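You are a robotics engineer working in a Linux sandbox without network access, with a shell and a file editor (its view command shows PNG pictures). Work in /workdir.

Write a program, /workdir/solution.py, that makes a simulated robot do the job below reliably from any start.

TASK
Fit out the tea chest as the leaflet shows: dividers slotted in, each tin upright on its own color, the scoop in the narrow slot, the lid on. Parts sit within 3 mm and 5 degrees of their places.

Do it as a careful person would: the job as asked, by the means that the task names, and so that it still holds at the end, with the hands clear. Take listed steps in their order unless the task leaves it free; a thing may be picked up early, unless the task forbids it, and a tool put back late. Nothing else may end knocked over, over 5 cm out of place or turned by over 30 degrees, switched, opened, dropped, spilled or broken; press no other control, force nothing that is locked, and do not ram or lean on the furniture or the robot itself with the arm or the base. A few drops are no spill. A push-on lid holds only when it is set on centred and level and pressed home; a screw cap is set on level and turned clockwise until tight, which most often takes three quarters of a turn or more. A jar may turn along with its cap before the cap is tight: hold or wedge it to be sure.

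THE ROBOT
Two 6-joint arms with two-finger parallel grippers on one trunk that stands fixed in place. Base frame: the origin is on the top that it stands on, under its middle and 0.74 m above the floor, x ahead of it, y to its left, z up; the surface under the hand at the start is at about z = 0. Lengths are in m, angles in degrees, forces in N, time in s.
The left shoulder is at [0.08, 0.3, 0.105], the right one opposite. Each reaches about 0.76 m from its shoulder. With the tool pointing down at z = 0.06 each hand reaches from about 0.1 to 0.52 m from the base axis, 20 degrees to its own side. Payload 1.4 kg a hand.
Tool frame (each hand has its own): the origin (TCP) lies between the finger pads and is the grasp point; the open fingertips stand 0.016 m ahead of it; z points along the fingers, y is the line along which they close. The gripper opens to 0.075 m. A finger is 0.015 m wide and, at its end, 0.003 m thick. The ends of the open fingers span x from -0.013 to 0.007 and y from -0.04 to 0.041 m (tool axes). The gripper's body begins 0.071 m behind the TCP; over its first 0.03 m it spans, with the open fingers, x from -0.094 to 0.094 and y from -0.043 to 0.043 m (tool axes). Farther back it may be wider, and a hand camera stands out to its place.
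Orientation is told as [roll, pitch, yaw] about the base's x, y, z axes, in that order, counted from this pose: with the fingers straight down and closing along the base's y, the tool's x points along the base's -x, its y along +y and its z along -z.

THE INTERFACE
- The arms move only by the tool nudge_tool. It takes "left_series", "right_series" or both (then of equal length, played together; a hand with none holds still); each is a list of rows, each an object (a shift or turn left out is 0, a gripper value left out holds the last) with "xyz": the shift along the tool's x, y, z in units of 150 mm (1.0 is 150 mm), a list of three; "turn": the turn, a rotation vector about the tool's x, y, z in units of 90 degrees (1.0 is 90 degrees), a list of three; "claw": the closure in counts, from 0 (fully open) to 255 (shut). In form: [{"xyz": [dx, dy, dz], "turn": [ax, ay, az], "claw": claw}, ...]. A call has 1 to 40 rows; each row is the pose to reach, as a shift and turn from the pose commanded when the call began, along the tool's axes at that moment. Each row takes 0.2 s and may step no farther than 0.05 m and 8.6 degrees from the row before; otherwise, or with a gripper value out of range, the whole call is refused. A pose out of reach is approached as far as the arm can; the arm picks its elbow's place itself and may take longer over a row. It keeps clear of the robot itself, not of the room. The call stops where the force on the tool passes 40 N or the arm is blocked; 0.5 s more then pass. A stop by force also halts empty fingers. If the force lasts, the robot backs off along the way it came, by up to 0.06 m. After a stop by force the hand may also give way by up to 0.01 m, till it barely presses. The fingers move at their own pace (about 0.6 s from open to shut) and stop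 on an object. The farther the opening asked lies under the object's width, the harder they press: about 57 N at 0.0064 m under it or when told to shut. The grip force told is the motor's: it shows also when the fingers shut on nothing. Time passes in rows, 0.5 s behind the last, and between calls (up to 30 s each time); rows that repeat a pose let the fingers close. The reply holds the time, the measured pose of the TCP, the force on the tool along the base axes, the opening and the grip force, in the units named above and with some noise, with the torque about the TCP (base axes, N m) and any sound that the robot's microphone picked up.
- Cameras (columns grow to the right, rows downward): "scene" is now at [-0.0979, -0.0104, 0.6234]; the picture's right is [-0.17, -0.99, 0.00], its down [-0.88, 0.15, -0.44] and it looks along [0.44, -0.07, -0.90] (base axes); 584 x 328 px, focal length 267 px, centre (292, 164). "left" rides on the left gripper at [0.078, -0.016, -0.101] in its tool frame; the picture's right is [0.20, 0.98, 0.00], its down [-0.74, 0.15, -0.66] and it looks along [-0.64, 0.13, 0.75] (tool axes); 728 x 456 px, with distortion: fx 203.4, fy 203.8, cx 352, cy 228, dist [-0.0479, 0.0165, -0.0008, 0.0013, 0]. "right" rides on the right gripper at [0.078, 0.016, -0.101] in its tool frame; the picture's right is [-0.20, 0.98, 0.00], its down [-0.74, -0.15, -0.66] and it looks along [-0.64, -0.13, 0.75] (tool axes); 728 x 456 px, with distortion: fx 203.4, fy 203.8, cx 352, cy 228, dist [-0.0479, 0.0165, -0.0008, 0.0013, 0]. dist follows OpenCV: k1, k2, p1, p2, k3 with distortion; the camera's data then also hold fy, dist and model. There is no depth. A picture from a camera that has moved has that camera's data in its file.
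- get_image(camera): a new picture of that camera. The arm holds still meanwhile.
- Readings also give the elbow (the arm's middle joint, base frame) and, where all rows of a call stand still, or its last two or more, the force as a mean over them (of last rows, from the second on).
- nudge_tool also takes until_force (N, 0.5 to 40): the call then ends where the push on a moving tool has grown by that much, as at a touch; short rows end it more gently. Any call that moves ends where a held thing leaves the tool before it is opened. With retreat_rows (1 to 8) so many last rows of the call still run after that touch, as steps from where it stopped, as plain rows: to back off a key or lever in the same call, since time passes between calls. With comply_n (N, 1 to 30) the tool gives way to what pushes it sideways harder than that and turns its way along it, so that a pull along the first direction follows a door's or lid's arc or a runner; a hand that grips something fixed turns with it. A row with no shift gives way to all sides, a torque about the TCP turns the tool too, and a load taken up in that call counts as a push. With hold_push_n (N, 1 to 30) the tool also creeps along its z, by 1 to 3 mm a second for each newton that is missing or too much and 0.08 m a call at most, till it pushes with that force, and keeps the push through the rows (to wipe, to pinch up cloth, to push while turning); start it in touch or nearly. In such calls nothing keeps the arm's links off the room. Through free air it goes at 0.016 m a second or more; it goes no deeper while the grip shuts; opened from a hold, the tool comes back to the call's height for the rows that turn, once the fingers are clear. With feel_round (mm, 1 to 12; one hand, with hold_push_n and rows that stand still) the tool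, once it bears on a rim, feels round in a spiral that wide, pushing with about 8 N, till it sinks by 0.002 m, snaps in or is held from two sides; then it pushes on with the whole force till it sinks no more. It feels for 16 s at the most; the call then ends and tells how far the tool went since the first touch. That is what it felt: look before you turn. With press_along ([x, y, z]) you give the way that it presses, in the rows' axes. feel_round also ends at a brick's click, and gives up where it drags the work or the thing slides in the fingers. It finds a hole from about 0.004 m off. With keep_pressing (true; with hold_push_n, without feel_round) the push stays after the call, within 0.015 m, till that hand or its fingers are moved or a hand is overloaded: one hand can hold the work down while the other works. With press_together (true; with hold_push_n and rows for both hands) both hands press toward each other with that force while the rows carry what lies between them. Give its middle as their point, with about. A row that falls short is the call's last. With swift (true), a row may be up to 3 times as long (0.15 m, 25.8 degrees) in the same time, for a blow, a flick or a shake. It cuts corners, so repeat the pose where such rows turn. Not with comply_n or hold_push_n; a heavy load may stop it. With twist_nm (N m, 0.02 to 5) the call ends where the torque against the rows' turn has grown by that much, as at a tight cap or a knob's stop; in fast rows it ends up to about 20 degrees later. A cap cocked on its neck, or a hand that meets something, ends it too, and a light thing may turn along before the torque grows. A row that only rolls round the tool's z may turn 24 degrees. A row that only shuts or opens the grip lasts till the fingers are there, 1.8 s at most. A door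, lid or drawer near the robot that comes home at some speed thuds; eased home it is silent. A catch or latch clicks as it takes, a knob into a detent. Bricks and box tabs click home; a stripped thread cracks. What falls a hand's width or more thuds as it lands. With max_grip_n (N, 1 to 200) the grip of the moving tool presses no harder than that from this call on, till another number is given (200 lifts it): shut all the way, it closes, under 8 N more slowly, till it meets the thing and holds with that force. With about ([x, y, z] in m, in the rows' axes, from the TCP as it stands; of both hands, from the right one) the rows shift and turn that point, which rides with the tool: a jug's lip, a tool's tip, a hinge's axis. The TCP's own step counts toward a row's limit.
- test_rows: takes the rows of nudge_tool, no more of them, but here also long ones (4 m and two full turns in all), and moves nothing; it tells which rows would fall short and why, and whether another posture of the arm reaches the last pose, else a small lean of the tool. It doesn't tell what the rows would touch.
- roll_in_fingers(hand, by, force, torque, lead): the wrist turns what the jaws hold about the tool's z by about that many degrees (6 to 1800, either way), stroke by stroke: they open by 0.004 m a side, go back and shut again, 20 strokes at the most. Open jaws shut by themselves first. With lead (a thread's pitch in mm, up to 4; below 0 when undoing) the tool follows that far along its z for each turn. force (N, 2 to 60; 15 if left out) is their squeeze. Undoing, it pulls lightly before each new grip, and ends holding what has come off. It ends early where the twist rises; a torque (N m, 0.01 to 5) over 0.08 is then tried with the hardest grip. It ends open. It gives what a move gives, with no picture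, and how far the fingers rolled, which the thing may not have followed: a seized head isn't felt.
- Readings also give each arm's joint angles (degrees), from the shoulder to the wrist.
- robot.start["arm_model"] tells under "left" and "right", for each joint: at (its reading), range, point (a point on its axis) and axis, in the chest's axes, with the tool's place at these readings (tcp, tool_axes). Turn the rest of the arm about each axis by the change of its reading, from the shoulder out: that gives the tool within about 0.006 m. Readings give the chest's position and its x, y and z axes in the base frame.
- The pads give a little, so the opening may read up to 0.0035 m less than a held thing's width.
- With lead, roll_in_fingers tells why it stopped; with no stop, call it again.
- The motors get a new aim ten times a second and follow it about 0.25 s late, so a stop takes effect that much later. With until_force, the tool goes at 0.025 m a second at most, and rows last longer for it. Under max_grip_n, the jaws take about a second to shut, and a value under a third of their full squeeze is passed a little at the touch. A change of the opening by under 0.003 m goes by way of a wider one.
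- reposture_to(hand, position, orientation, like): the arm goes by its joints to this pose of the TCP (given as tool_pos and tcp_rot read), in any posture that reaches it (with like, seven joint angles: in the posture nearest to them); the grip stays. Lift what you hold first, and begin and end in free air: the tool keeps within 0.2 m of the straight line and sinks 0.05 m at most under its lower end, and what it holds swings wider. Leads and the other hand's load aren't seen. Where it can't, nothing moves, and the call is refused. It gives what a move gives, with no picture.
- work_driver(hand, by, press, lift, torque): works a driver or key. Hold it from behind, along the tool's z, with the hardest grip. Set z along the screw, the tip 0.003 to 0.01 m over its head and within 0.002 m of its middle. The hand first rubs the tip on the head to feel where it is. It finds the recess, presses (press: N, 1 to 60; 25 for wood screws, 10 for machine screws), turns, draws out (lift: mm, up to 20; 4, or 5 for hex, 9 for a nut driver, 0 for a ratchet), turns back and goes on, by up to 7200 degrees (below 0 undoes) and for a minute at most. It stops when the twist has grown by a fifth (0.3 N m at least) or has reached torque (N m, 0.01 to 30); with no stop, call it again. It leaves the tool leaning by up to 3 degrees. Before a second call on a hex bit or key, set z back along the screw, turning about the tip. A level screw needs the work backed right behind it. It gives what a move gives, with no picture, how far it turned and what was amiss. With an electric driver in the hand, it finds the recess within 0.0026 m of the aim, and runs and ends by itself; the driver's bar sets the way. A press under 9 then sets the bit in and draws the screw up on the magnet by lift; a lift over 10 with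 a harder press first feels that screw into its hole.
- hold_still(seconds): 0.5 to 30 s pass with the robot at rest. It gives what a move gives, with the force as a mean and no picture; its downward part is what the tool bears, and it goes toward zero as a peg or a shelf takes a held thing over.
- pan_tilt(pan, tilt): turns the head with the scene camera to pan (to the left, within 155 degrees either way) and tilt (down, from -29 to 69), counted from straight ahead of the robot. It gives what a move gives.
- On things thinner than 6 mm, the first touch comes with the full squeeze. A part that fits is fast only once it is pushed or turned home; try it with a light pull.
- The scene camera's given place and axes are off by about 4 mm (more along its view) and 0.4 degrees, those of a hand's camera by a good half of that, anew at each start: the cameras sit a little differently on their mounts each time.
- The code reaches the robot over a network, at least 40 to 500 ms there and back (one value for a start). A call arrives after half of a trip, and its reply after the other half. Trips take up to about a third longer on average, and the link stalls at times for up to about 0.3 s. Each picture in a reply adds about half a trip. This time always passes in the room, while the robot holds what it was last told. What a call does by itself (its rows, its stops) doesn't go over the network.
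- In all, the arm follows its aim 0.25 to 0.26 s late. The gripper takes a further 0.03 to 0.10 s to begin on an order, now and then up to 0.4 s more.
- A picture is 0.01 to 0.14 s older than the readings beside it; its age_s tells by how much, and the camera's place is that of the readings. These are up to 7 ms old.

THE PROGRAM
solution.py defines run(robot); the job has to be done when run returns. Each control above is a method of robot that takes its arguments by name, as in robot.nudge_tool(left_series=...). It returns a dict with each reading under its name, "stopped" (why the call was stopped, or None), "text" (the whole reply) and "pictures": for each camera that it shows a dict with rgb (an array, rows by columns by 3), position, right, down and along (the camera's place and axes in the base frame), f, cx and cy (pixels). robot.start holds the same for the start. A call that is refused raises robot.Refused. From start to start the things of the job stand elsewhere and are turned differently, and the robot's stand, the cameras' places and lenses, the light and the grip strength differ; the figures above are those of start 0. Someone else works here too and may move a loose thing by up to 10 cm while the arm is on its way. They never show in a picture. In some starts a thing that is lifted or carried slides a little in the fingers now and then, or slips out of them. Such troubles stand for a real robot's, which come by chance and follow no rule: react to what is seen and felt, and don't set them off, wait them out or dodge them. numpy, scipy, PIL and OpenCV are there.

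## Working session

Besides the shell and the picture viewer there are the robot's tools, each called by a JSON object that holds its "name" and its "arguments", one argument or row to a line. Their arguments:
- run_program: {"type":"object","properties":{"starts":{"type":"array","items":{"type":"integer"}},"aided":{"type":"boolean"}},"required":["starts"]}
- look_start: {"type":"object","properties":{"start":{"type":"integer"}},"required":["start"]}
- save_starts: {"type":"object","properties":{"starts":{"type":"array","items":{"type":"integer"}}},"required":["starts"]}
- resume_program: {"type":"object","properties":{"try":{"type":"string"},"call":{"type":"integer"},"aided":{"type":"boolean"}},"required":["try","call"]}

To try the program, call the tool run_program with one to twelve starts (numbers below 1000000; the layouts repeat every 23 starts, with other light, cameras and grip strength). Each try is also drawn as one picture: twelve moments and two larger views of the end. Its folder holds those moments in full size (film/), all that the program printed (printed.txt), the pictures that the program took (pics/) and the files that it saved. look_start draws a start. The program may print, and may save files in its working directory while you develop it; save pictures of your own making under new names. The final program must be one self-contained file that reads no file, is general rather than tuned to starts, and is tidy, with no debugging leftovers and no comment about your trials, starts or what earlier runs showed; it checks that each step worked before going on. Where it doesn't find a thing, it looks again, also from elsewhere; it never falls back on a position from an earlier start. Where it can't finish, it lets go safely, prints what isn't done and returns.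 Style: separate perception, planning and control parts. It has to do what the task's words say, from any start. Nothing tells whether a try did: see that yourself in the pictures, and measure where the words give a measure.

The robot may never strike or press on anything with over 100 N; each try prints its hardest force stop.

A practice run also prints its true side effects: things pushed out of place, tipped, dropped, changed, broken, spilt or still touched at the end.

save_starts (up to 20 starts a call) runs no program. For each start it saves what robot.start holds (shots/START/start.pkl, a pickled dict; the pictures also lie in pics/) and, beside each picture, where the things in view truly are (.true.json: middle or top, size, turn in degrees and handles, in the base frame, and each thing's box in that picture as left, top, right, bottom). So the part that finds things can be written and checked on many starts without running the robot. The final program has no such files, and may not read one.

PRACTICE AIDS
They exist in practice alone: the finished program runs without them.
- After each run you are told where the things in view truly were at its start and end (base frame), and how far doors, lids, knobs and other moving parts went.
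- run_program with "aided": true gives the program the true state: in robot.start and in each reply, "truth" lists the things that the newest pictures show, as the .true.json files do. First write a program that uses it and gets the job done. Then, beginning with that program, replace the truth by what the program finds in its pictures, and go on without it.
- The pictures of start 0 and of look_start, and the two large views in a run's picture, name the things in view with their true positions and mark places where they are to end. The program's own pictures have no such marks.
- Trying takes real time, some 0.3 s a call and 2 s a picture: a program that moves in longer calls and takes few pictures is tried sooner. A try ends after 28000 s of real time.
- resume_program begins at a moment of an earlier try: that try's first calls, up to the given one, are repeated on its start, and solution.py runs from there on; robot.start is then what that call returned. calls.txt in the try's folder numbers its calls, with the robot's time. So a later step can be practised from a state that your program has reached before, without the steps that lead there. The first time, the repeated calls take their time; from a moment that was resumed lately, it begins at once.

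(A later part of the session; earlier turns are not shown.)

{"name": "run_program", "arguments": {
  "starts": [8],
  "aided": true
}}

```text
start 8: the program ran to its end; ended at 47 s after 37 calls; force stops 2, the hardest at 52 N; side effects: none; picture: runs/004_start8/film.png
truly, at the start (base frame, m): tea chest middle [0.261, -0.021, 0.023], turned 83.0 degrees; long divider middle [0.247, -0.229, 0.027], turned -94.0 degrees; short divider middle [0.211, -0.227, 0.027], turned -94.0 degrees; short divider middle [0.175, -0.224, 0.027], turned -94.0 degrees; red tea tin middle [0.424, 0.084, 0.03], turned -6.0 degrees; green tea tin middle [0.392, 0.223, 0.03], turned 75.0 degrees; blue tea tin middle [0.445, -0.11, 0.03], turned -131.0 degrees; yellow tea tin middle [0.207, 0.186, 0.03], turned 43.0 degrees; purple tea tin middle [0.477, 0.357, 0.03], turned 39.0 degrees; black tea tin middle [0.359, 0.387, 0.03], turned -110.0 degrees; tea scoop middle [0.208, 0.311, 0.009], turned 33.0 degrees; tea chest lid middle [0.435, -0.335, 0.032], turned 65.0 degrees; divider rest middle [0.211, -0.227, 0.01], turned -94.0 degrees; large tier middle [0.42, 0.52, 0.017], turned -90.0 degrees; small tier middle [0.255, 0.51, 0.017], turned -90.0 degrees; candelabra arm middle [0.349, -0.616, 0.051], turned 0.0 degrees
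truly, at the end (base frame, m): tea chest middle [0.216, -0.084, 0.027], turned 130.0 degrees; long divider middle [0.256, -0.275, 0.027], turned -97.0 degrees; short divider middle [0.222, -0.261, 0.027], turned -97.0 degrees; short divider middle [0.186, -0.254, 0.027], turned -96.0 degrees; red tea tin middle [0.424, 0.084, 0.03], turned -6.0 degrees; green tea tin middle [0.392, 0.223, 0.03], turned 75.0 degrees; blue tea tin middle [0.461, -0.101, 0.03], turned -129.0 degrees; yellow tea tin middle [0.207, 0.186, 0.03], turned 43.0 degrees; black tea tin middle [0.359, 0.387, 0.03], turned -110.0 degrees; tea scoop middle [0.208, 0.311, 0.009], turned 33.0 degrees; tea chest lid middle [0.435, -0.335, 0.032], turned 65.0 degrees; divider rest middle [0.222, -0.256, 0.01], turned -97.0 degrees; small tier middle [0.255, 0.51, 0.017], turned -90.0 degrees; candelabra arm middle [0.349, -0.616, 0.051], turned 0.0 degrees; leaflet middle [0.619, 0.02, 0.133], turned -90.0 degrees; large tier middle [0.42, 0.52, 0.017], turned -90.0 degrees
2] [0.3, 0.7, 0.0] [-4.9, -3.3, -0.3] stopped in row 2 (right hand): the force on the tool passed its limit at 40 N (the readings are from after the stop); the commanded pose is now the measured one [] 6.1 0.91
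pic 0.91
right [ 0.3  -0.02  0.08] [0, 25, 0] -> [0.3376, -0.0826, 0.0468] [0.7, 22.9, 0.3] [-19.3, -8.5, 14.4] None [] 7.9 1.03
pic 0.89
right [ 0.26 -0.02  0.08] [0, 0, 80] -> [0.3088, -0.0749, 0.0345] [-3.5, -3.1, 78.5] [5.7, 4.9, 2.7] None [] 11.4 2.35
pic 1.05
right [ 0.26 -0.02  0.15] [0, 0, 40] -> [0.3005, -0.0825, 0.1024] [-1.1, -2.1, 41.5] [0.7, 1.9, -1.8] None [] 13.5 1.37
right [ 0.22  -0.227  0.14 ] [0, 0, 0] -> [0.2576, -0.2916, 0.0921] [-0.2, -1.8, -0.4] [3.3, -0.2, 1.8] None [] 15.8 1.0
pic 0.75
right [ 0.22  -0.227  0.08 ] [0, 0, 0] -> [0.2507, -0.2918, 0.0618] [-0.3, -0.2, -0.2] [1.0, -0.4, 5.9] stopped in row 3 (right hand): the force on the tool passed its limit at 52 N (the readings are from after the stop); the commanded pose is now the measured one [] 18.0 1.12
pic 0.93
right [ 0.22  -0.227  0.08 ] [0, 0, 80] -> [0.2504, -0.2913, 0.0635] [-0.2, 0.1, 78.3] [2.9, 0.3, 1.0] None [] 21.4 1.74
pic 0.83
right [ 0.22  -0.227  0.15 ] [0, 0, 0] -> [0.2514, -0.2918, 0.1329] [-0.3, -0.3, 1.3] [-2.5, -0.7, -1.9] None [] 24.8 1.25
right [ 0.4  -0.33  0.13] [0, 0, 0] -> [0.433, -0.3951, 0.1132] [-0.7, -1.2, -0.7] [-6.0, 1.2, -1.6] None [] 26.8 0.98
pic 0.74
right [ 0.42 -0.1   0.2 ] [0, -20, 20] -> [0.4473, -0.1645, 0.1834] [0.4, -19.3, 20.3] [-6.1, -3.0, -3.8] None [] 29.6 0.93
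pic 0.77
right [ 0.48 -0.03  0.2 ] [0, -35, 10] -> [0.505, -0.0952, 0.1812] [-0.2, -33.7, 11.3] [2.2, 1.1, 2.3] None [] 31.4 0.69
pic 0.69
right [ 0.35 -0.25  0.2 ] [0, 0, 0] -> [0.4044, -0.2776, 0.1803] [-0.2, -6.4, 1.2] [6.4, 1.2, 3.6] None [] 33.9 0.85
left [0.39 0.29 0.18] [0, 0, 0] -> [0.3962, 0.2929, 0.1545] [-0.5, -0.7, 0.0] [-0.5, 0.5, -2.1] None [] 35.0 0.41
left [0.23 0.31 0.15] [0, 0, 0] -> [0.2332, 0.3105, 0.126] [-0.3, 0.2, 1.0] [2.5, -1.0, 1.8] None [] 36.9 0.92
pic 0.87
left [0.23 0.31 0.07] [0, 0, 30] -> [0.2303, 0.3113, 0.0465] [-0.1, 0.8, 28.6] [2.8, 0.1, 0.9] None [] 38.8 0.77
pic 0.84
left [0.23 0.31 0.07] [0, 0, -60] -> [0.2352, 0.3102, 0.0452] [0.3, -0.7, -58.2] [3.4, 1.1, 0.2] None [] 42.4 1.31
pic 1.13
left [0.23 0.25 0.15] [0, 0, 0] -> [0.237, 0.2511, 0.1246] [-0.4, -0.9, -1.6] [-3.2, 2.2, -2.5] None [] 45.1 0.96
left [0.207 0.186 0.1  ] [0, 0, 0] -> [0.2082, 0.19, 0.0771] [-0.1, 0.4, -1.1] [0.2, 0.9, 1.7] None [] 46.6 0.59
pic 0.96
pic 0.47
```

```bash
cd /workdir; ls runs/004_start8 runs/004_start8/*/ ; head -c 5000 runs/004_start8/printed.txt; head -20 runs/004_start8/calls.txt | cut -c1-300
```

```text
runs/004_start8:
calls.txt
film
film.png
log.pkl
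pics
printed.txt
solution.py

runs/004_start8/film/:
00_0s.png
01_6s.png
02_11s.png
03_11s.png
04_18s.png
05_25s.png
06_30s.png
07_35s.png
08_42s.png
09_42s.png
10_47s.png
11_47s.png

runs/004_start8/pics/:
000_left.json
000_left.png
000_right.json
000_right.png
000_scene.json
000_scene.png
003_right.json
003_right.png
005_right.json
005_right.png
008_right.json
008_right.png
010_right.json
010_right.png
013_right.json
013_right.png
016_right.json
016_right.png
019_right.json
019_right.png
021_right.json
021_right.png
025_right.json
025_right.png
027_right.json
027_right.png
030_right.json
030_right.png
035_left.json
035_left.png
037_left.json
037_left.png
040_left.json
040_left.png
043_left.json
043_left.png
044_scene.json
044_scene.png
/workdir/runs/004_start8 ['.link', 'solution.py', 'printed.txt', 'pics'] True ['Refused', 'start']
right [ 0.35 -0.2   0.22] [0, 0, 0] -> [0.3839, -0.2611, 0.1595] [0.6, -0.7, 0.4] [0.0, -0.5, -2.2] None [] 1.0 0.48
time_s: 1.0
left_tool_pos: [0.3996, 0.2964, 0.13]
left_tcp_rot: [-0.5, -0.5, 0.5]
left_contact_force: [-0.6, 0.3, 0.2]
left_torque: [0.02, -0.02, -0.02]
left_width: 0.075
left_grip_force: 0.0
left_joint angles: [0.3, 24.8, 0.0, 73.0, 81.7, 89.5, 0.8]
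left_elbow: [0.191, 0.2989, 0.345]
right_tool_pos: [0.3839, -0.2611, 0.1595]
right_tcp_rot: [0.6, -0.7, 0.4]
right_contact_force: [0.0, -0.5, -2.2]
right_torque: [0.05, -0.02, 0.0]
right_width: 0.075
right_grip_force: 0.1
right_joint angles: [5.8, 22.2, 0.0, 69.9, 87.2, 89.5, 5.5]
right_elbow: [0.1789, -0.2879, 0.349]
right hand out of reach, approached as far as the arm can: row 2 (row 2: joint 4 at its end (1 is at the shoulder); short by 0.005 m and 0.0 degrees)
right joints allow a turn about the tool's z of: [110.0, -130.0]
chest position: [-0.0, 0.0001, 0.1052]
chest axes: [[1.0, 0.0, 0.0], [0.0, 1.0, 0.0], [0.0, 0.0, 1.0]]
head pan, tilt: [0.1, 56.5]
right [ 0.28 -0.02  0.18] [0, 0, 0] -> [0.3103, -0.0817, 0.1238] [0.6, 0.2, 0.6] [-5.5, -4.3, -2.5] None [] 3.1 0.8
pic 0.91
taken
dict_keys(['stopped', 'text', 'taken', 'truth', 'pictures'])
right [ 0.29 -0.02  0.1 ] [0, 0, 0] -> [0.3162, -0.0841, 0.0469] [-0.2, 1.1, -0.7] [0.4, 1.3, 9.9] None [] 4.7 0.63
pic 0.78
right [ 0.26 -0.02  0.08] [0, 0, 0] -> [0.307, -0.0835, 0.0382] [0.3, 0.7, 0.0] [-4.9, -3.3, -0.3] stopped in row 2 (right hand): the force on the tool passed its limit at 40 N (the readings are from after the stop); the commanded pose is now the measured one [] 6.1 0.91
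pic 0.91
right [ 0.3  -0.02  0.08] [0, 25, 0] -> [0.3376, -0.0826, 0.0468] [0.7, 22.9, 0.3] [-19.3, -8.5, 14.4] None [] 7.9 1.03
pic 0.89
right [ 0.26 -0.02  0.08] [0, 0, 80] -> [0.3088, -0.0749, 0.0345] [-3.5, -3.1, 78.5] [5.7, 4.9, 2.7] None [] 11.4 2.35
pic 1.05
right [ 0.26 -0.02  0.15] [0, 0, 40] -> [0.3005, -0.0825, 0.1024] [-1.1, -2.1, 41.5] [0.7, 1.9, -1.8] None [] 13.5 1.37
right [ 0.22  -0.227  0.14 ] [0, 0, 0] -> [0.2576, -0.2916, 0.0921] [-0.2, -1.8, -0.4] [3.3, -0.2, 1.8] None [] 15.8 1.0
pic 0.75
right [ 0.22  -0.227  0.08 ] [0, 0, 0] -> [0.2507, -0.2918, 0.0618] [-0.3, -0.2, -0.2] [1.0, -0.4, 5.9] stopped in row 3 (right hand): the force on the tool passed its limit at 52 N (the readings are from after the stop); the commanded pose is now the measured one [] 18.0 1.12
pic 0.93
right [ 0.22  -0.227  0.08 ] [0, 0, 80] -> [0.2504, -0.2913, 0.0635] [-0.2, 0.1, 78.3] [2.9, 0.3, 1.0] None [] 21.4 1.74
pic 0.83
right [ 0.22  -0.227  0.15 ] [0, 0, 0] -> [0.2514, -0.2918, 0.1329] [-0.3, -0.3, 1.3] [-2.5, -0.7, -1.9] None [] 24.8 1.25
right [ 0.4  -0.33  0.13] [0, 0, 0] -> [0.433, -0.3951, 0.1132] [-0.7, -1.2, -0.7] [-6.0, 1.2, -1.6] None [] 26.8 0.98
pic 0.74
right [ 0.42 -0.1   0.2 ] [0, -20, 20] -> [0.4473, -0.1645, 0.1834] [0.4, -19.3, 20.3] [-6.1, -3.0, -3.8] None [] 29.6 0.93
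pic 0.77
right [ 0.48 -0.03  0.2 ] [0, -35, 10] -> [0.505, -0.0952, 0.1812] [-0.2, -33.7, 11.3] [2.2, 1.1, 2.3] None [] 31.4 0.69
pic 0.69
right [ 0.35 -0.25  0.2 ] [0, 0, 0] -> [0.4044, -0.2776, 0.1803] [-0.2, -6.4, 1.2] [6.4, 1.2, 3.6] None [] 33.9 0.85
left [0.39 0.29 0.18] [0, 0, 0] -> [0.3962, 0.2929, 0.1545] [-0.5, -0.7, 0.0] [-0.5, 0.5, -2.1] None [] 35.0 0.41
left [0.23 0.31 0.15] [0, 0, 0] -> [0.2332, 0.3105, 0.126] [-0.3, 0.2, 1.0] [2.5, -1.0, 1.8] None [] 36.9 0.92
pic 0.87
left [0.23 0.31 0.07] [0, 0, 30] -> [0.2303, 0.3113, 0.0465] [-0.1, 0.8, 28.6] [2.8, 0.1, 0.9] None [] 38.8 0.77
pic 0.84
left [0.23 0.31 0.07] [0, 0, -60] -> [0.2352, 0.3102, 0.0452] [0.3, -0.7, -58.2] [3.4, 1.1, 0.2] None [] 42.4 1.31
pic 1.13
left [0.23 0.25 0.15] [0, 0, 0] -> [0.237, 0.2511, 0.1246] [-0.4, -0.9, -1.6] [-3.2, 2.2, -2.5] None [] 45.1 0.96
left [0.207 0.186 0.1  ] [0, 0, 0] -> [0.2082, 0.19, 0.0771] [-0.1, 0.4, -1.1] [0.2, 0.9, 1.7] None [] 46.6 0.59
pic 0.96
pic 0.47
1 1.0 s nudge_tool
2 3.1 s nudge_tool
3 3.3 s get_image
4 4.7 s nudge_tool
5 4.8 s get_image
6 6.1 s nudge_tool
7 6.3 s get_image
8 7.9 s nudge_tool
9 8.1 s get_image
10 11.4 s nudge_tool
11 11.5 s get_image
12 13.5 s nudge_tool
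13 15.8 s nudge_tool
14 16.0 s get_image
15 18.0 s nudge_tool
16 18.2 s get_image
17 21.4 s nudge_tool
18 21.6 s get_image
19 24.8 s nudge_tool
20 26.8 s nudge_tool
```

View /workdir/runs/004_start8/film.png

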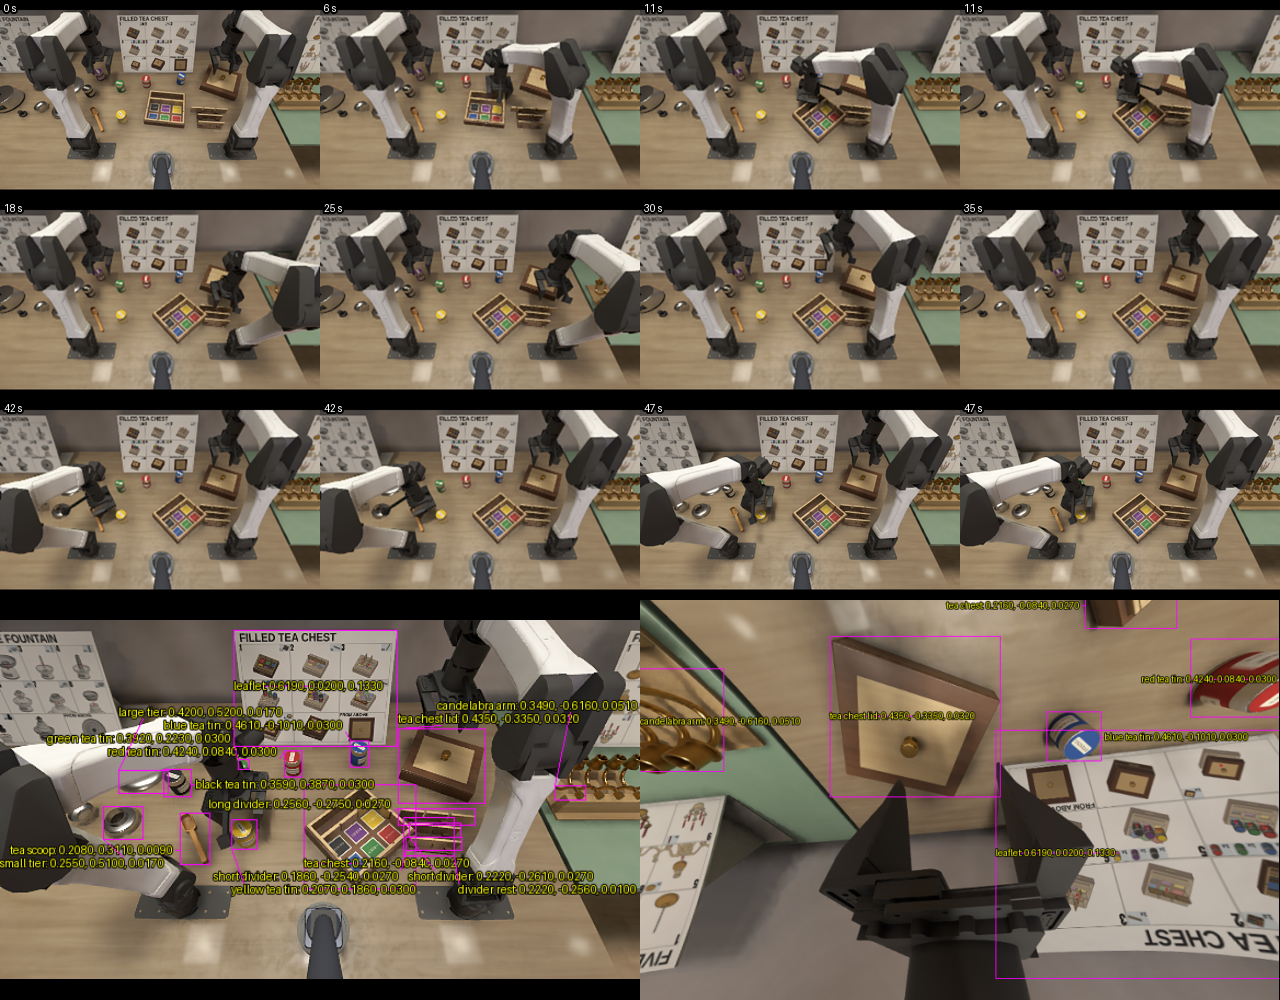

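```bash
cd /workdir; python3 -c "
import cv2,numpy as np
d='runs/004_start8/pics/'
n=['003_right','005_right','016_right','021_right','025_right','030_right']
ims=[cv2.imread(d+x+'.png')[::-1,::-1] for x in n]
cv2.imwrite('view/a.png',np.vstack([np.hstack(ims[i:i+2]) for i in (0,2,4)]))
n=['035_left','037_left','040_left','043_left']
ims=[cv2.imread(d+x+'.png')[::-1,::-1] for x in n]
cv2.imwrite('view/b.png',np.vstack([np.hstack(ims[i:i+2]) for i in (0,2)]))
im=cv2.imread('runs/004_start8/film/08_42s.png'); print(im.shape)
"
```

```text
(400, 640, 3)
```

View /workdir/view/a.png

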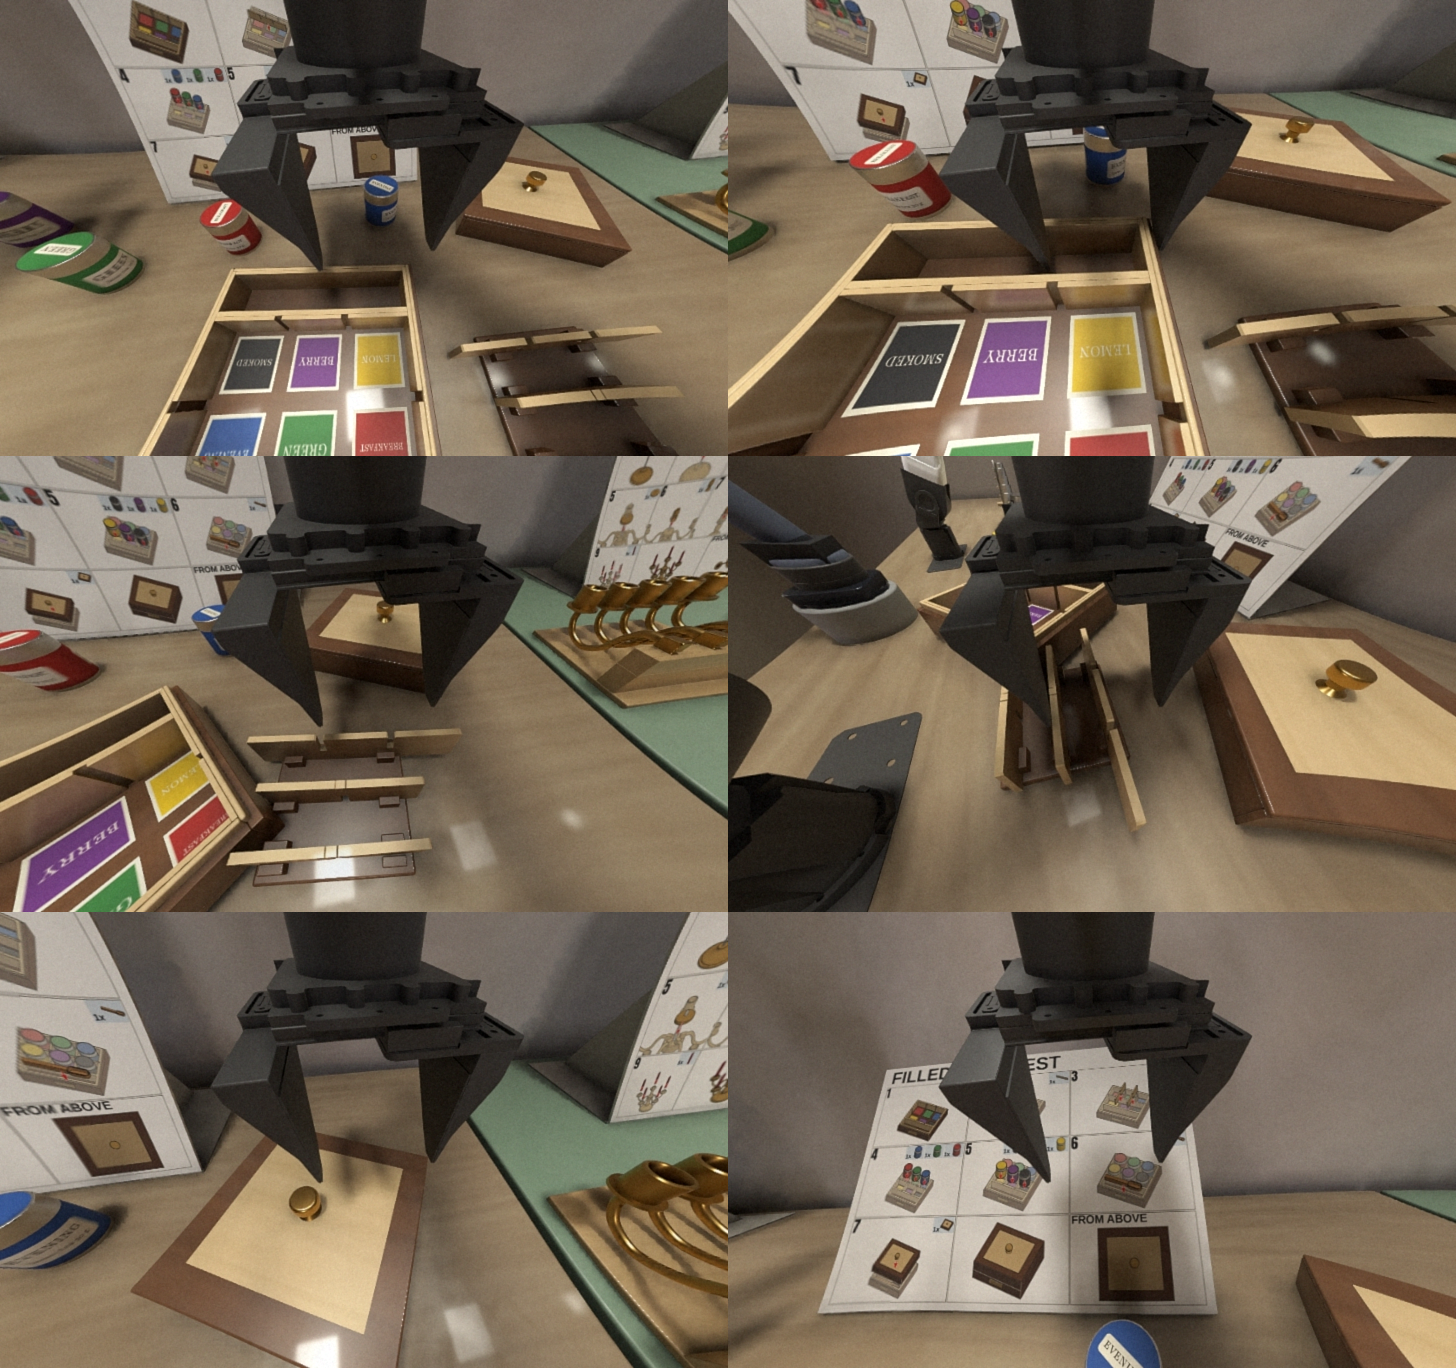

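View /workdir/view/b.png

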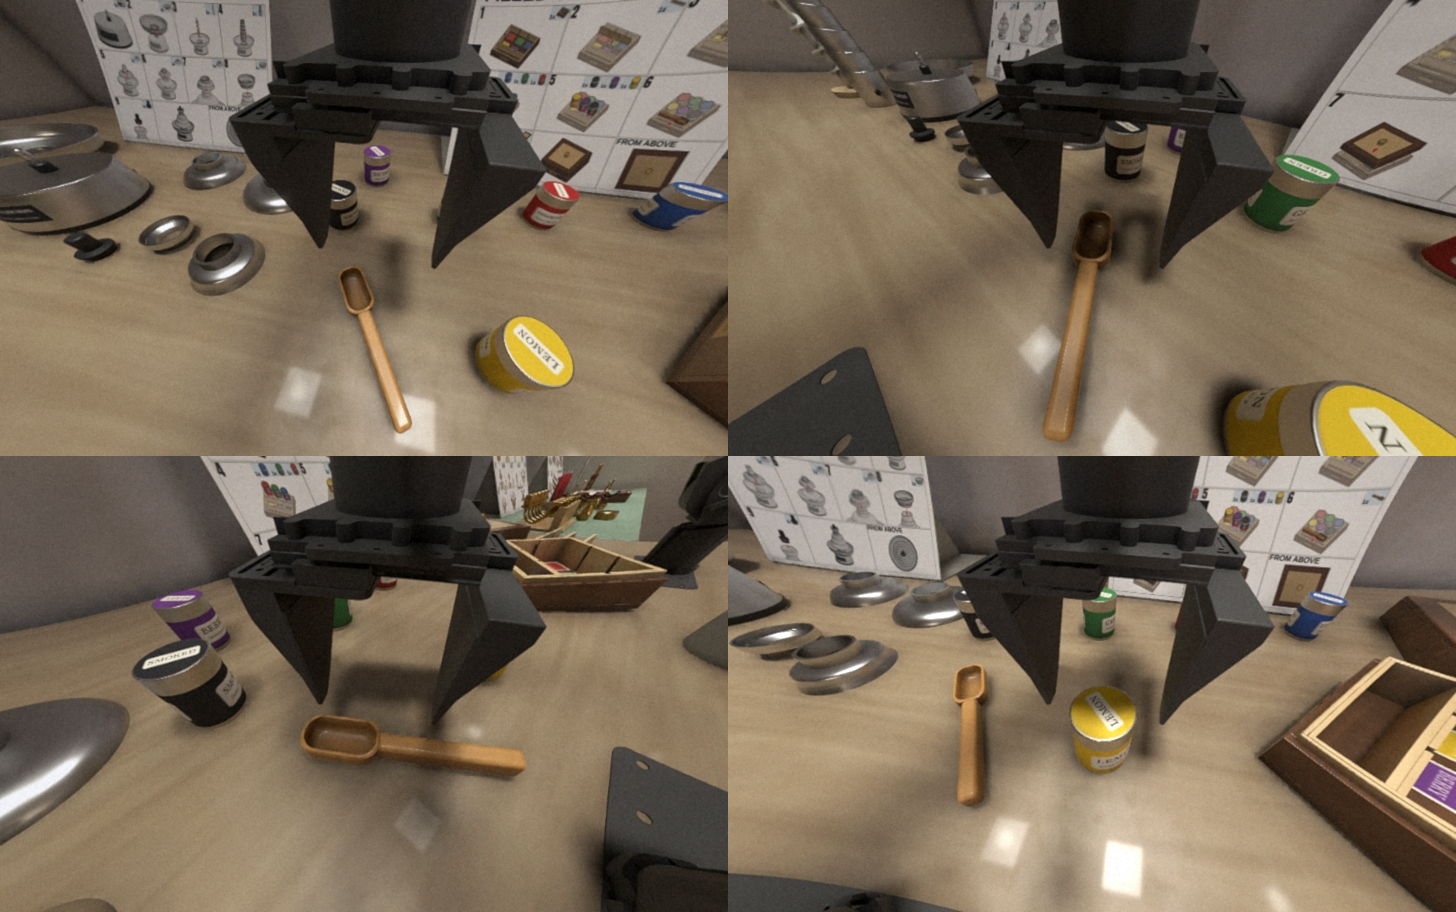

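View /workdir/runs/004_start8/film/08_42s.png

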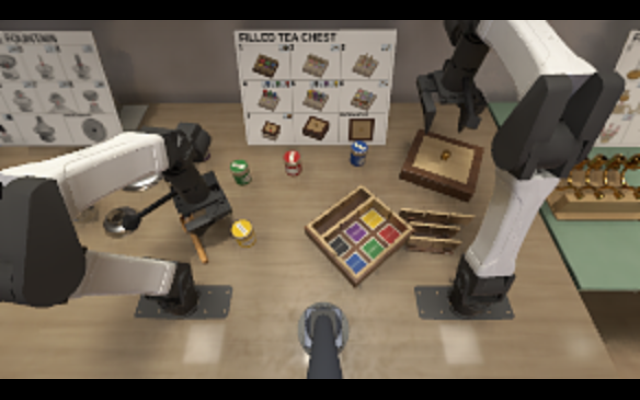

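```bash
cd /workdir
cat > dev/kin.py <<'EOF'
import numpy as np
from scipy.spatial.transform import Rotation as Rot
R0=np.diag([-1.,1,-1])
def pose(R=None,p=None):
    T=np.eye(4)
    if R is not None: T[:3,:3]=R
    if p is not None: T[:3,3]=p
    return T
def inv(T): return pose(T[:3,:3].T,-T[:3,:3].T@T[:3,3])
def rpy(a): return Rot.from_euler('xyz',a,degrees=True).as_matrix()@R0
def expm(w):
    t=np.sqrt(w@w)
    K=np.array([[0,-w[2],w[1]],[w[2],0,-w[0]],[-w[1],w[0],0]])
    if t<1e-9: return np.eye(3)+K
    return np.eye(3)+np.sin(t)/t*K+(1-np.cos(t))/t/t*K@K
def logm(R): return Rot.from_matrix(R).as_rotvec()
def ortho(M):
    u,_,v=np.linalg.svd(M); return u@v
J=[0,1,3,4,5,6]
class Kin:
    def __init__(s,start,h):
        m=start['arm_model'][h]; c=np.array([0,0,0.105])
        s.at=np.radians(m['at'])[J]; s.lim=np.radians(m['range'])[J]
        s.pt=np.array(m['point'])[J]+c; s.ax=np.array(m['axis'])[J]; s.ax/=np.linalg.norm(s.ax,axis=1)[:,None]
        s.T0=pose(ortho(np.array(m['tool_axes']).T),np.array(m['tcp'])+c)
    def chain(s,q):
        T=np.eye(4); P=[];A=[]
        for i in range(6):
            P.append(T[:3,:3]@s.pt[i]+T[:3,3]); A.append(T[:3,:3]@s.ax[i])
            R=expm(s.ax[i]*(q[i]-s.at[i])); T=T@pose(R,s.pt[i]-R@s.pt[i])
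        return T@s.T0,np.array(P),np.array(A)
    def fk(s,q): return s.chain(q)[0]
    def jac(s,q):
        T,P,A=s.chain(q); return T,np.vstack([np.cross(A,T[:3,3]-P).T,A.T])
    def ik(s,T,q):
        q=np.array(q,float)
        for _ in range(60):
            C,Jm=s.jac(q); e=np.r_[T[:3,3]-C[:3,3],logm(T[:3,:3]@C[:3,:3].T)]
            if np.abs(e).max()<1e-6: return q
            d=np.linalg.solve(Jm.T@Jm+1e-6*np.eye(6),Jm.T@e); q+=d*min(1,0.3/np.abs(d).max())
        return None
    def margin(s,q): return np.degrees(np.minimum(q-s.lim[:,0],s.lim[:,1]-q).min())
def meas(r,h): return pose(rpy(r[h+'_tcp_rot']),r[h+'_tool_pos'])
EOF
cat > dev/t1.py <<'EOF'
import pickle,sys; sys.path.insert(0,'dev')
from kin import *
np.set_printoptions(precision=4,suppress=True,linewidth=200)
s=pickle.load(open('shots/8/start.pkl','rb'))
k=Kin(s,'right')
T=k.fk(np.radians([5.8, 22.2, 69.9, 87.2, 89.5, 5.5])); print(T[:3,3],Rot.from_matrix(T[:3,:3]@R0).as_euler('xyz',degrees=True))
s3=pickle.load(open('shots/3/start.pkl','rb'))
T=k.fk(np.radians(s3['right_joint angles'])[J]); print(T[:3,3],s3['right_tool_pos'],s3['right_tcp_rot'],Rot.from_matrix(T[:3,:3]@R0).as_euler('xyz',degrees=True))
for h in ('left','right'):
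    k=Kin(s,h)
    T,P,A=k.chain(np.radians([0,0,90,0,90,0])); print(T,P,A,sep='\n')
k=Kin(s,'right')
for pitch in (0,-10,-20,-30,-45,-60,10,20):
  print('pitch',pitch)
  for z in (0.03,0.06,0.1,0.14,0.18,0.22,0.26):
    ok=[]
    for r in np.arange(0.08,0.8,0.01):
        q=k.ik(pose(rpy([0,pitch,0]),[0.06+r,-0.3,z]),k.at)
        if q is not None and k.margin(q)>0: ok.append(r)
    print('  z',z,(round(min(ok),2),round(max(ok),2),len(ok)) if ok else None,end='')
  print()
EOF
python3 dev/t1.py
```

```text
[ 0.3836 -0.2614  0.1596] [ 0.5637 -0.6449  0.3015]
[ 0.1574 -0.5368  0.1306] [0.1572, -0.5365, 0.1307] [0.3, 0.6, -0.5] [ 0.2749  0.5201 -0.4958]
[[ 0.0001  0.      1.      0.5654]
 [-0.0001  1.     -0.      0.3001]
 [-1.     -0.0001  0.0001  0.3852]
 [ 0.      0.      0.      1.    ]]
[[0.06   0.3    0.0641]
 [0.08   0.3    0.105 ]
 [0.08   0.3    0.369 ]
 [0.325  0.3    0.4291]
 [0.399  0.3    0.4686]
 [0.4343 0.3    0.4291]]
[[ 0.      0.     -1.    ]
 [-0.      1.      0.    ]
 [-0.      1.      0.    ]
 [-0.      1.      0.    ]
 [-0.0002 -0.      1.    ]
 [-1.      0.     -0.0001]]
[[-0.0001  0.      1.      0.5653]
 [-0.      1.     -0.     -0.3   ]
 [-1.     -0.     -0.0001  0.3849]
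 [ 0.      0.      0.      1.    ]]
[[ 0.06   -0.3     0.0641]
 [ 0.08   -0.3     0.105 ]
 [ 0.08   -0.2999  0.369 ]
 [ 0.325  -0.2999  0.429 ]
 [ 0.399  -0.3     0.4685]
 [ 0.4343 -0.3     0.429 ]]
[[ 0.      0.      1.    ]
 [ 0.      1.      0.    ]
 [ 0.      1.     -0.    ]
 [ 0.      1.     -0.    ]
 [-0.0001  0.     -1.    ]
 [ 1.     -0.     -0.0001]]
pitch 0
  z 0.03 (np.float64(0.08), np.float64(0.46), 39)  z 0.06 (np.float64(0.08), np.float64(0.44), 37)  z 0.1 (np.float64(0.08), np.float64(0.41), 34)  z 0.14 (np.float64(0.09), np.float64(0.36), 28)  z 0.18 (np.float64(0.22), np.float64(0.23), 2)  z 0.22 None  z 0.26 None
pitch -10
  z 0.03 (np.float64(0.08), np.float64(0.5), 43)  z 0.06 (np.float64(0.08), np.float64(0.49), 42)  z 0.1 (np.float64(0.08), np.float64(0.47), 40)  z 0.14 (np.float64(0.08), np.float64(0.44), 37)  z 0.18 (np.float64(0.12), np.float64(0.38), 27)  z 0.22 None  z 0.26 None
pitch -20
  z 0.03 (np.float64(0.08), np.float64(0.54), 47)  z 0.06 (np.float64(0.08), np.float64(0.53), 46)  z 0.1 (np.float64(0.08), np.float64(0.52), 45)  z 0.14 (np.float64(0.08), np.float64(0.49), 42)  z 0.18 (np.float64(0.09), np.float64(0.46), 38)  z 0.22 (np.float64(0.14), np.float64(0.41), 28)  z 0.26 (np.float64(0.26), np.float64(0.29), 4)
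pitch -30
  z 0.03 (np.float64(0.08), np.float64(0.59), 52)  z 0.06 (np.float64(0.08), np.float64(0.58), 51)  z 0.1 (np.float64(0.08), np.float64(0.56), 49)  z 0.14 (np.float64(0.08), np.float64(0.54), 47)  z 0.18 (np.float64(0.08), np.float64(0.51), 44)  z 0.22 (np.float64(0.1), np.float64(0.48), 39)  z 0.26 (np.float64(0.14), np.float64(0.44), 31)
pitch -45
  z 0.03 (np.float64(0.12), np.float64(0.65), 54)  z 0.06 (np.float64(0.11), np.float64(0.65), 55)  z 0.1 (np.float64(0.08), np.float64(0.63), 56)  z 0.14 (np.float64(0.08), np.float64(0.61), 54)  z 0.18 (np.float64(0.08), np.float64(0.59), 52)  z 0.22 (np.float64(0.08), np.float64(0.56), 49)  z 0.26 (np.float64(0.08), np.float64(0.53), 46)
pitch -60
  z 0.03 (np.float64(0.23), np.float64(0.71), 49)  z 0.06 (np.float64(0.18), np.float64(0.7), 53)  z 0.1 (np.float64(0.15), np.float64(0.69), 55)  z 0.14 (np.float64(0.12), np.float64(0.68), 57)  z 0.18 (np.float64(0.08), np.float64(0.66), 59)  z 0.22 (np.float64(0.08), np.float64(0.64), 57)  z 0.26 (np.float64(0.08), np.float64(0.61), 54)
pitch 10
  z 0.03 (np.float64(0.08), np.float64(0.4), 33)  z 0.06 (np.float64(0.08), np.float64(0.38), 31)  z 0.1 (np.float64(0.08), np.float64(0.33), 26)  z 0.14 (np.float64(0.13), np.float64(0.25), 13)  z 0.18 None  z 0.22 None  z 0.26 None
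pitch 20
  z 0.03 (np.float64(0.08), np.float64(0.34), 27)  z 0.06 (np.float64(0.08), np.float64(0.31), 24)  z 0.1 (np.float64(0.08), np.float64(0.25), 18)  z 0.14 None  z 0.18 None  z 0.22 None  z 0.26 None
```

```bash
cd /workdir; cat > dev/harness.py <<'EOF'
import pickle, time, numpy as np
class Spy:
    """Wraps the robot and records every call."""
    def __init__(s,robot):
        s._r=robot; s.start=robot.start; s.Refused=robot.Refused
        s._f=open('log.pkl','wb'); s._n=0; s._dump('start',{},robot.start)
    def _dump(s,name,kw,r):
        r=dict(r); r['pictures']={c:{k:v for k,v in p.items() if k!='rgb'} for c,p in r.get('pictures',{}).items()}
        pickle.dump((s._n,name,kw,r),s._f); s._f.flush()
    def note(s,tag,data):
        pickle.dump((s._n,'note',tag,data),s._f); s._f.flush()
    def __getattr__(s,name):
        f=getattr(s._r,name)
        def g(**kw):
            s._n+=1
            r=f(**kw); s._dump(name,kw,r); return r
        return g
def load(d):
    out=[]
    with open(d+'/log.pkl','rb') as f:
        while True:
            try: out.append(pickle.load(f))
            except EOFError: return out
EOF
cat > dev/probe.py <<'EOF'
from kin import *
np.set_printoptions(precision=4,suppress=True,linewidth=200)
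class P:
    def __init__(s,robot):
        s.robot=robot; s.r=robot.start
        s.k={h:Kin(robot.start,h) for h in ('left','right')}
        s.cmd={h:meas(robot.start,h) for h in s.k}
    def q(s,h): return s.k[h].ik(meas(s.r,h),np.radians(s.r[h+'_joint angles'])[J])
    def rep(s,h,r,tag=''):
        s.r=r
        M=meas(r,h); C=s.cmd[h]; qm=s.q(h); qc=s.k[h].ik(C,qm)
        print(tag,h[0],'t',r['time_s'],'err mm',np.round((M[:3,3]-C[:3,3])*1e3,1),'dq',np.round(np.degrees(qm-qc),2),'q',np.round(np.degrees(qm),2),'F',r[h+'_contact_force'],r[h+'_width'],r['stopped'] or '', 'SHORT' if 'reach' in r['text'] else '')
        if r['stopped']: s.cmd[h]=M
        s.robot.note('cmd',(h,C))
        return r
    def rows(s,h,Ts,claw=None,tag='',**kw):
        C=s.cmd[h]; rows=[]
        q=s.q(h)
        for T in Ts:
            q=s.k[h].ik(T,q)
            if q is None or s.k[h].margin(q)<0.5: print('INFEASIBLE',T[:3,3],None if q is None else np.degrees(q)); return None
            D=inv(C)@T; row={'xyz':list(D[:3,3]/0.15),'turn':list(np.degrees(logm(D[:3,:3]))/90)}
            if claw is not None: row['claw']=claw
            rows.append(row)
        r=s.robot.nudge_tool(**{h+'_series':rows},**kw); s.cmd[h]=Ts[-1]
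        return s.rep(h,r,tag)
    def goT(s,h,T,step=0.03,**kw):
        C=s.cmd[h]; d=T[:3,3]-C[:3,3]; w=logm(T[:3,:3]@C[:3,:3].T)
        n=int(max(np.linalg.norm(d)/step,np.degrees(np.linalg.norm(w))/7))+1
        return s.rows(h,[pose(expm(w*k/n)@C[:3,:3],C[:3,3]+d*k/n) for k in range(1,n+1)],**kw)
    def go(s,h,p,a,**kw): return s.goT(h,pose(rpy(a),p),**kw)
    def jump(s,h,p,a):
        T=pose(rpy(a),p); r=s.robot.reposture_to(hand=h,position=list(p),orientation=list(a)); s.cmd[h]=T; return s.rep(h,r,'jump')
    def pic(s,c): return s.robot.get_image(camera=c)
EOF
cat > solution.py <<'EOF'
import sys; sys.path.insert(0,'/workdir/dev')
from probe import *; from harness import Spy
def run(robot):
    robot=Spy(robot); a=P(robot); h='right'
    r=a.jump(h,[0.33,-0.25,0.13],[0,0,0]); print(r['text'])
    a.go(h,[0.28,-0.05,0.12],[0,0,0]); 
    a.rep(h,robot.hold_still(seconds=2),'hold'); a.rep(h,robot.hold_still(seconds=10),'hold')
    p=np.array([0.28,-0.05,0.12]); an=np.zeros(3)
    for ax in range(3):
        for d in [2,2,2,2,-2,-2,-2,-2,-2,-2,2,2]:
            p[ax]+=d*1e-3; a.go(h,p.copy(),an,tag=f'p{ax} {d}')
    for ax in range(3):
        for d in [1,1,1,1,-1,-1,-1,-1,-1,-1,1,1]:
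            an[ax]+=d; a.go(h,p.copy(),an,tag=f'a{ax} {d}')
    # decaying dither
    k=a.k[h]
    for T in [pose(rpy([0,0,0]),[0.28,-0.05,0.12]),pose(rpy([0,0,50]),[0.22,-0.1,0.12]),pose(rpy([5,-10,20]),[0.35,0.0,0.12])]:
        a.goT(h,T,tag='plain')
        q=k.ik(T,a.q(h)); amp=np.radians([0.8,0.8,1.0,3,3,3])
        a.rows(h,[k.fk(q+amp*s) for s in (1,1,-.8,-.8,.65,.65,-.5,-.5,.4,.4,-.3,-.3,.2,.2,0)][:-1]+[T],tag='dither')
    # pictures of the chest
    for p,an in [([0.27,-0.02,0.13],[0,0,0]),([0.22,-0.02,0.09],[0,0,0]),([0.26,-0.02,0.075],[0,0,0]),([0.22,-0.02,0.08],[0,10,0]),([0.20,-0.02,0.10],[0,-20,0]),([0.15,-0.02,0.08],[0,-30,0]),
                 ([0.26,-0.02,0.10],[0,0,45]),([0.26,-0.05,0.09],[0,0,90]),([0.26,-0.02,0.075],[0,0,85]),([0.26,-0.08,0.08],[0,-20,85]),([0.26,-0.02,0.10],[0,0,130]),([0.28,-0.02,0.09],[0,0,160]),([0.26,-0.02,0.10],[0,0,90]),
                 ([0.26,-0.02,0.10],[0,0,0]),([0.26,0.0,0.09],[0,0,-50]),([0.26,-0.02,0.12],[0,0,0]),
                 ([0.22,-0.227,0.12],[0,0,0]),([0.22,-0.227,0.075],[0,0,0]),([0.19,-0.227,0.08],[0,-25,0]),([0.21,-0.227,0.10],[0,0,45]),([0.211,-0.227,0.10],[0,0,86]),([0.211,-0.227,0.07],[0,0,86]),([0.21,-0.227,0.10],[0,0,0]),([0.21,-0.227,0.09],[0,0,-60]),
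                 ([0.3,-0.3,0.13],[0,-10,0]),([0.42,-0.335,0.12],[0,-5,0]),([0.40,-0.335,0.09],[0,-20,-25]),([0.435,-0.335,0.10],[0,0,65]),([0.435,-0.335,0.10],[0,0,-25]),([0.435,-0.335,0.10],[0,0,-90]),([0.42,-0.335,0.12],[0,-5,0]),
                 ([0.45,-0.15,0.2],[0,-35,20]),([0.545,-0.10,0.16],[0,-45,0]),([0.54,-0.03,0.15],[0,-45,0]),([0.45,-0.15,0.2],[0,-35,20])]:
        if a.go(h,p,an): a.pic(h)
EOF
```

```text
(no output)
```

{"name": "run_program", "arguments": {
  "starts": [8],
  "aided": true
}}

```text
start 8: the program crashed; ended at 83 s after 78 calls; force stops 0; side effects: none; picture: runs/005_start8/film.png
truly, at the start (base frame, m): tea chest middle [0.261, -0.021, 0.023], turned 83.0 degrees; long divider middle [0.247, -0.229, 0.027], turned -94.0 degrees; short divider middle [0.211, -0.227, 0.027], turned -94.0 degrees; short divider middle [0.175, -0.224, 0.027], turned -94.0 degrees; red tea tin middle [0.424, 0.084, 0.03], turned -6.0 degrees; green tea tin middle [0.392, 0.223, 0.03], turned 75.0 degrees; blue tea tin middle [0.445, -0.11, 0.03], turned -131.0 degrees; yellow tea tin middle [0.207, 0.186, 0.03], turned 43.0 degrees; purple tea tin middle [0.477, 0.357, 0.03], turned 39.0 degrees; black tea tin middle [0.359, 0.387, 0.03], turned -110.0 degrees; tea scoop middle [0.208, 0.311, 0.009], turned 33.0 degrees; tea chest lid middle [0.435, -0.335, 0.032], turned 65.0 degrees; divider rest middle [0.211, -0.227, 0.01], turned -94.0 degrees; large tier middle [0.42, 0.52, 0.017], turned -90.0 degrees; small tier middle [0.255, 0.51, 0.017], turned -90.0 degrees; candelabra arm middle [0.349, -0.616, 0.051], turned 0.0 degrees
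truly, at the end (base frame, m): tea chest middle [0.261, -0.021, 0.023], turned 83.0 degrees; long divider middle [0.247, -0.229, 0.027], turned -94.0 degrees; short divider middle [0.211, -0.227, 0.027], turned -94.0 degrees; short divider middle [0.175, -0.224, 0.027], turned -94.0 degrees; red tea tin middle [0.424, 0.084, 0.03], turned -6.0 degrees; green tea tin middle [0.392, 0.223, 0.03], turned 75.0 degrees; blue tea tin middle [0.445, -0.11, 0.03], turned -131.0 degrees; yellow tea tin middle [0.207, 0.186, 0.03], turned 43.0 degrees; purple tea tin middle [0.477, 0.357, 0.03], turned 39.0 degrees; black tea tin middle [0.359, 0.387, 0.03], turned -110.0 degrees; tea scoop middle [0.208, 0.311, 0.009], turned 33.0 degrees; tea chest lid middle [0.435, -0.335, 0.032], turned 65.0 degrees; divider rest middle [0.211, -0.227, 0.01], turned -94.0 degrees; large tier middle [0.42, 0.52, 0.017], turned -90.0 degrees; small tier middle [0.255, 0.51, 0.017], turned -90.0 degrees; leaflet middle [0.619, 0.02, 0.133], turned -90.0 degrees
 81.59 77.75 90.4  41.38] F [-5.1, -4.1, -2.4] 0.075  
a2 1 r t 74.3 err mm [ 0.7 -0.1  0.2] dq [ 0.02 -0.3   0.27 -0.29  0.4   0.82] q [43.82 20.45 81.37 77.86 90.4  40.62] F [-4.4, -3.4, -2.1] 0.075  
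a2 -1 r t 75.2 err mm [ 1.  -0.5  0. ] dq [ 0.06 -0.04 -0.02 -0.12  0.41 -0.34] q [43.76 20.6  81.24 77.99 90.41 40.36] F [-4.4, -4.2, -3.2] 0.075  
a2 -1 r t 76.1 err mm [ 1.4 -0.2  0. ] dq [ 0.09  0.13 -0.25 -0.05  0.41 -0.71] q [43.7  20.65 81.17 78.01 90.41 40.9 ] F [-2.5, -0.7, -0.7] 0.075  
a2 -1 r t 77.1 err mm [1.9 0.  0.2] dq [-0.    0.3  -0.51  0.12  0.35 -0.5 ] q [43.52 20.69 81.08 78.14 90.35 42.02] F [-0.4, 0.9, 1.2] 0.075  
a2 -1 r t 77.9 err mm [ 0.1 -1.5 -1.4] dq [-0.04  0.14  0.15 -0.01  0.15 -0.84] q [43.39 20.41 81.9  77.96 90.15 42.59] F [5.8, 3.8, 1.1] 0.075  
a2 -1 r t 78.8 err mm [-0.2 -1.1 -1.5] dq [ 0.05  0.2   0.09  0.06  0.22 -0.55] q [43.4  20.34 82.01 77.99 90.22 43.8 ] F [2.8, 2.9, 1.5] 0.075  
a2 -1 r t 79.7 err mm [-0.1 -1.2 -1.6] dq [ 0.01  0.19  0.12  0.04  0.21 -0.49] q [43.27 20.21 82.22 77.92 90.21 44.78] F [4.2, 5.5, 2.0] 0.075  
a2 1 r t 80.6 err mm [ 0.2 -0.6 -1.1] dq [-0.04  0.21 -0.02  0.16  0.21  0.46] q [43.31 20.36 81.9  78.09 90.21 44.81] F [-1.1, -0.6, -2.5] 0.075  
a2 1 r t 81.5 err mm [ 0.  -0.6 -1. ] dq [-0.05  0.11  0.1   0.07  0.15  0.45] q [43.39 20.38 81.85 78.05 90.14 43.89] F [-2.5, -1.5, -1.8] 0.075  
plain r t 82.4 err mm [ 0.  -0.7 -0.9] dq [0.   0.06 0.12 0.02 0.22 0.2 ] q [43.44 20.33 81.87 78.   90.22 43.64] F [-1.3, -1.2, -2.0] 0.075  
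Traceback (most recent call last):
  File "solution.py", line 20, in run
    a.rows(h,[k.fk(q+amp*s) for s in (1,1,-.8,-.8,.65,.65,-.5,-.5,.4,.4,-.3,-.3,.2,.2,0)][:-1]+[T],tag='dither')
    ~~~~~~^^^^^^^^^^^^^^^^^^^^^^^^^^^^^^^^^^^^^^^^^^^^^^^^^^^^^^^^^^^^^^^^^^^^^^^^^^^^^^^^^^^^^^^^^^^^^^^^^^^^^^
  File "/workdir/dev/probe.py", line 25, in rows
    r=s.robot.nudge_tool(**{h+'_series':rows},**kw); s.cmd[h]=Ts[-1]
  File "/workdir/dev/harness.py", line 16, in g
    r=f(**kw); s._dump(name,kw,r); return r
Refused: row 3 steps farther than a row can; nothing moved
```

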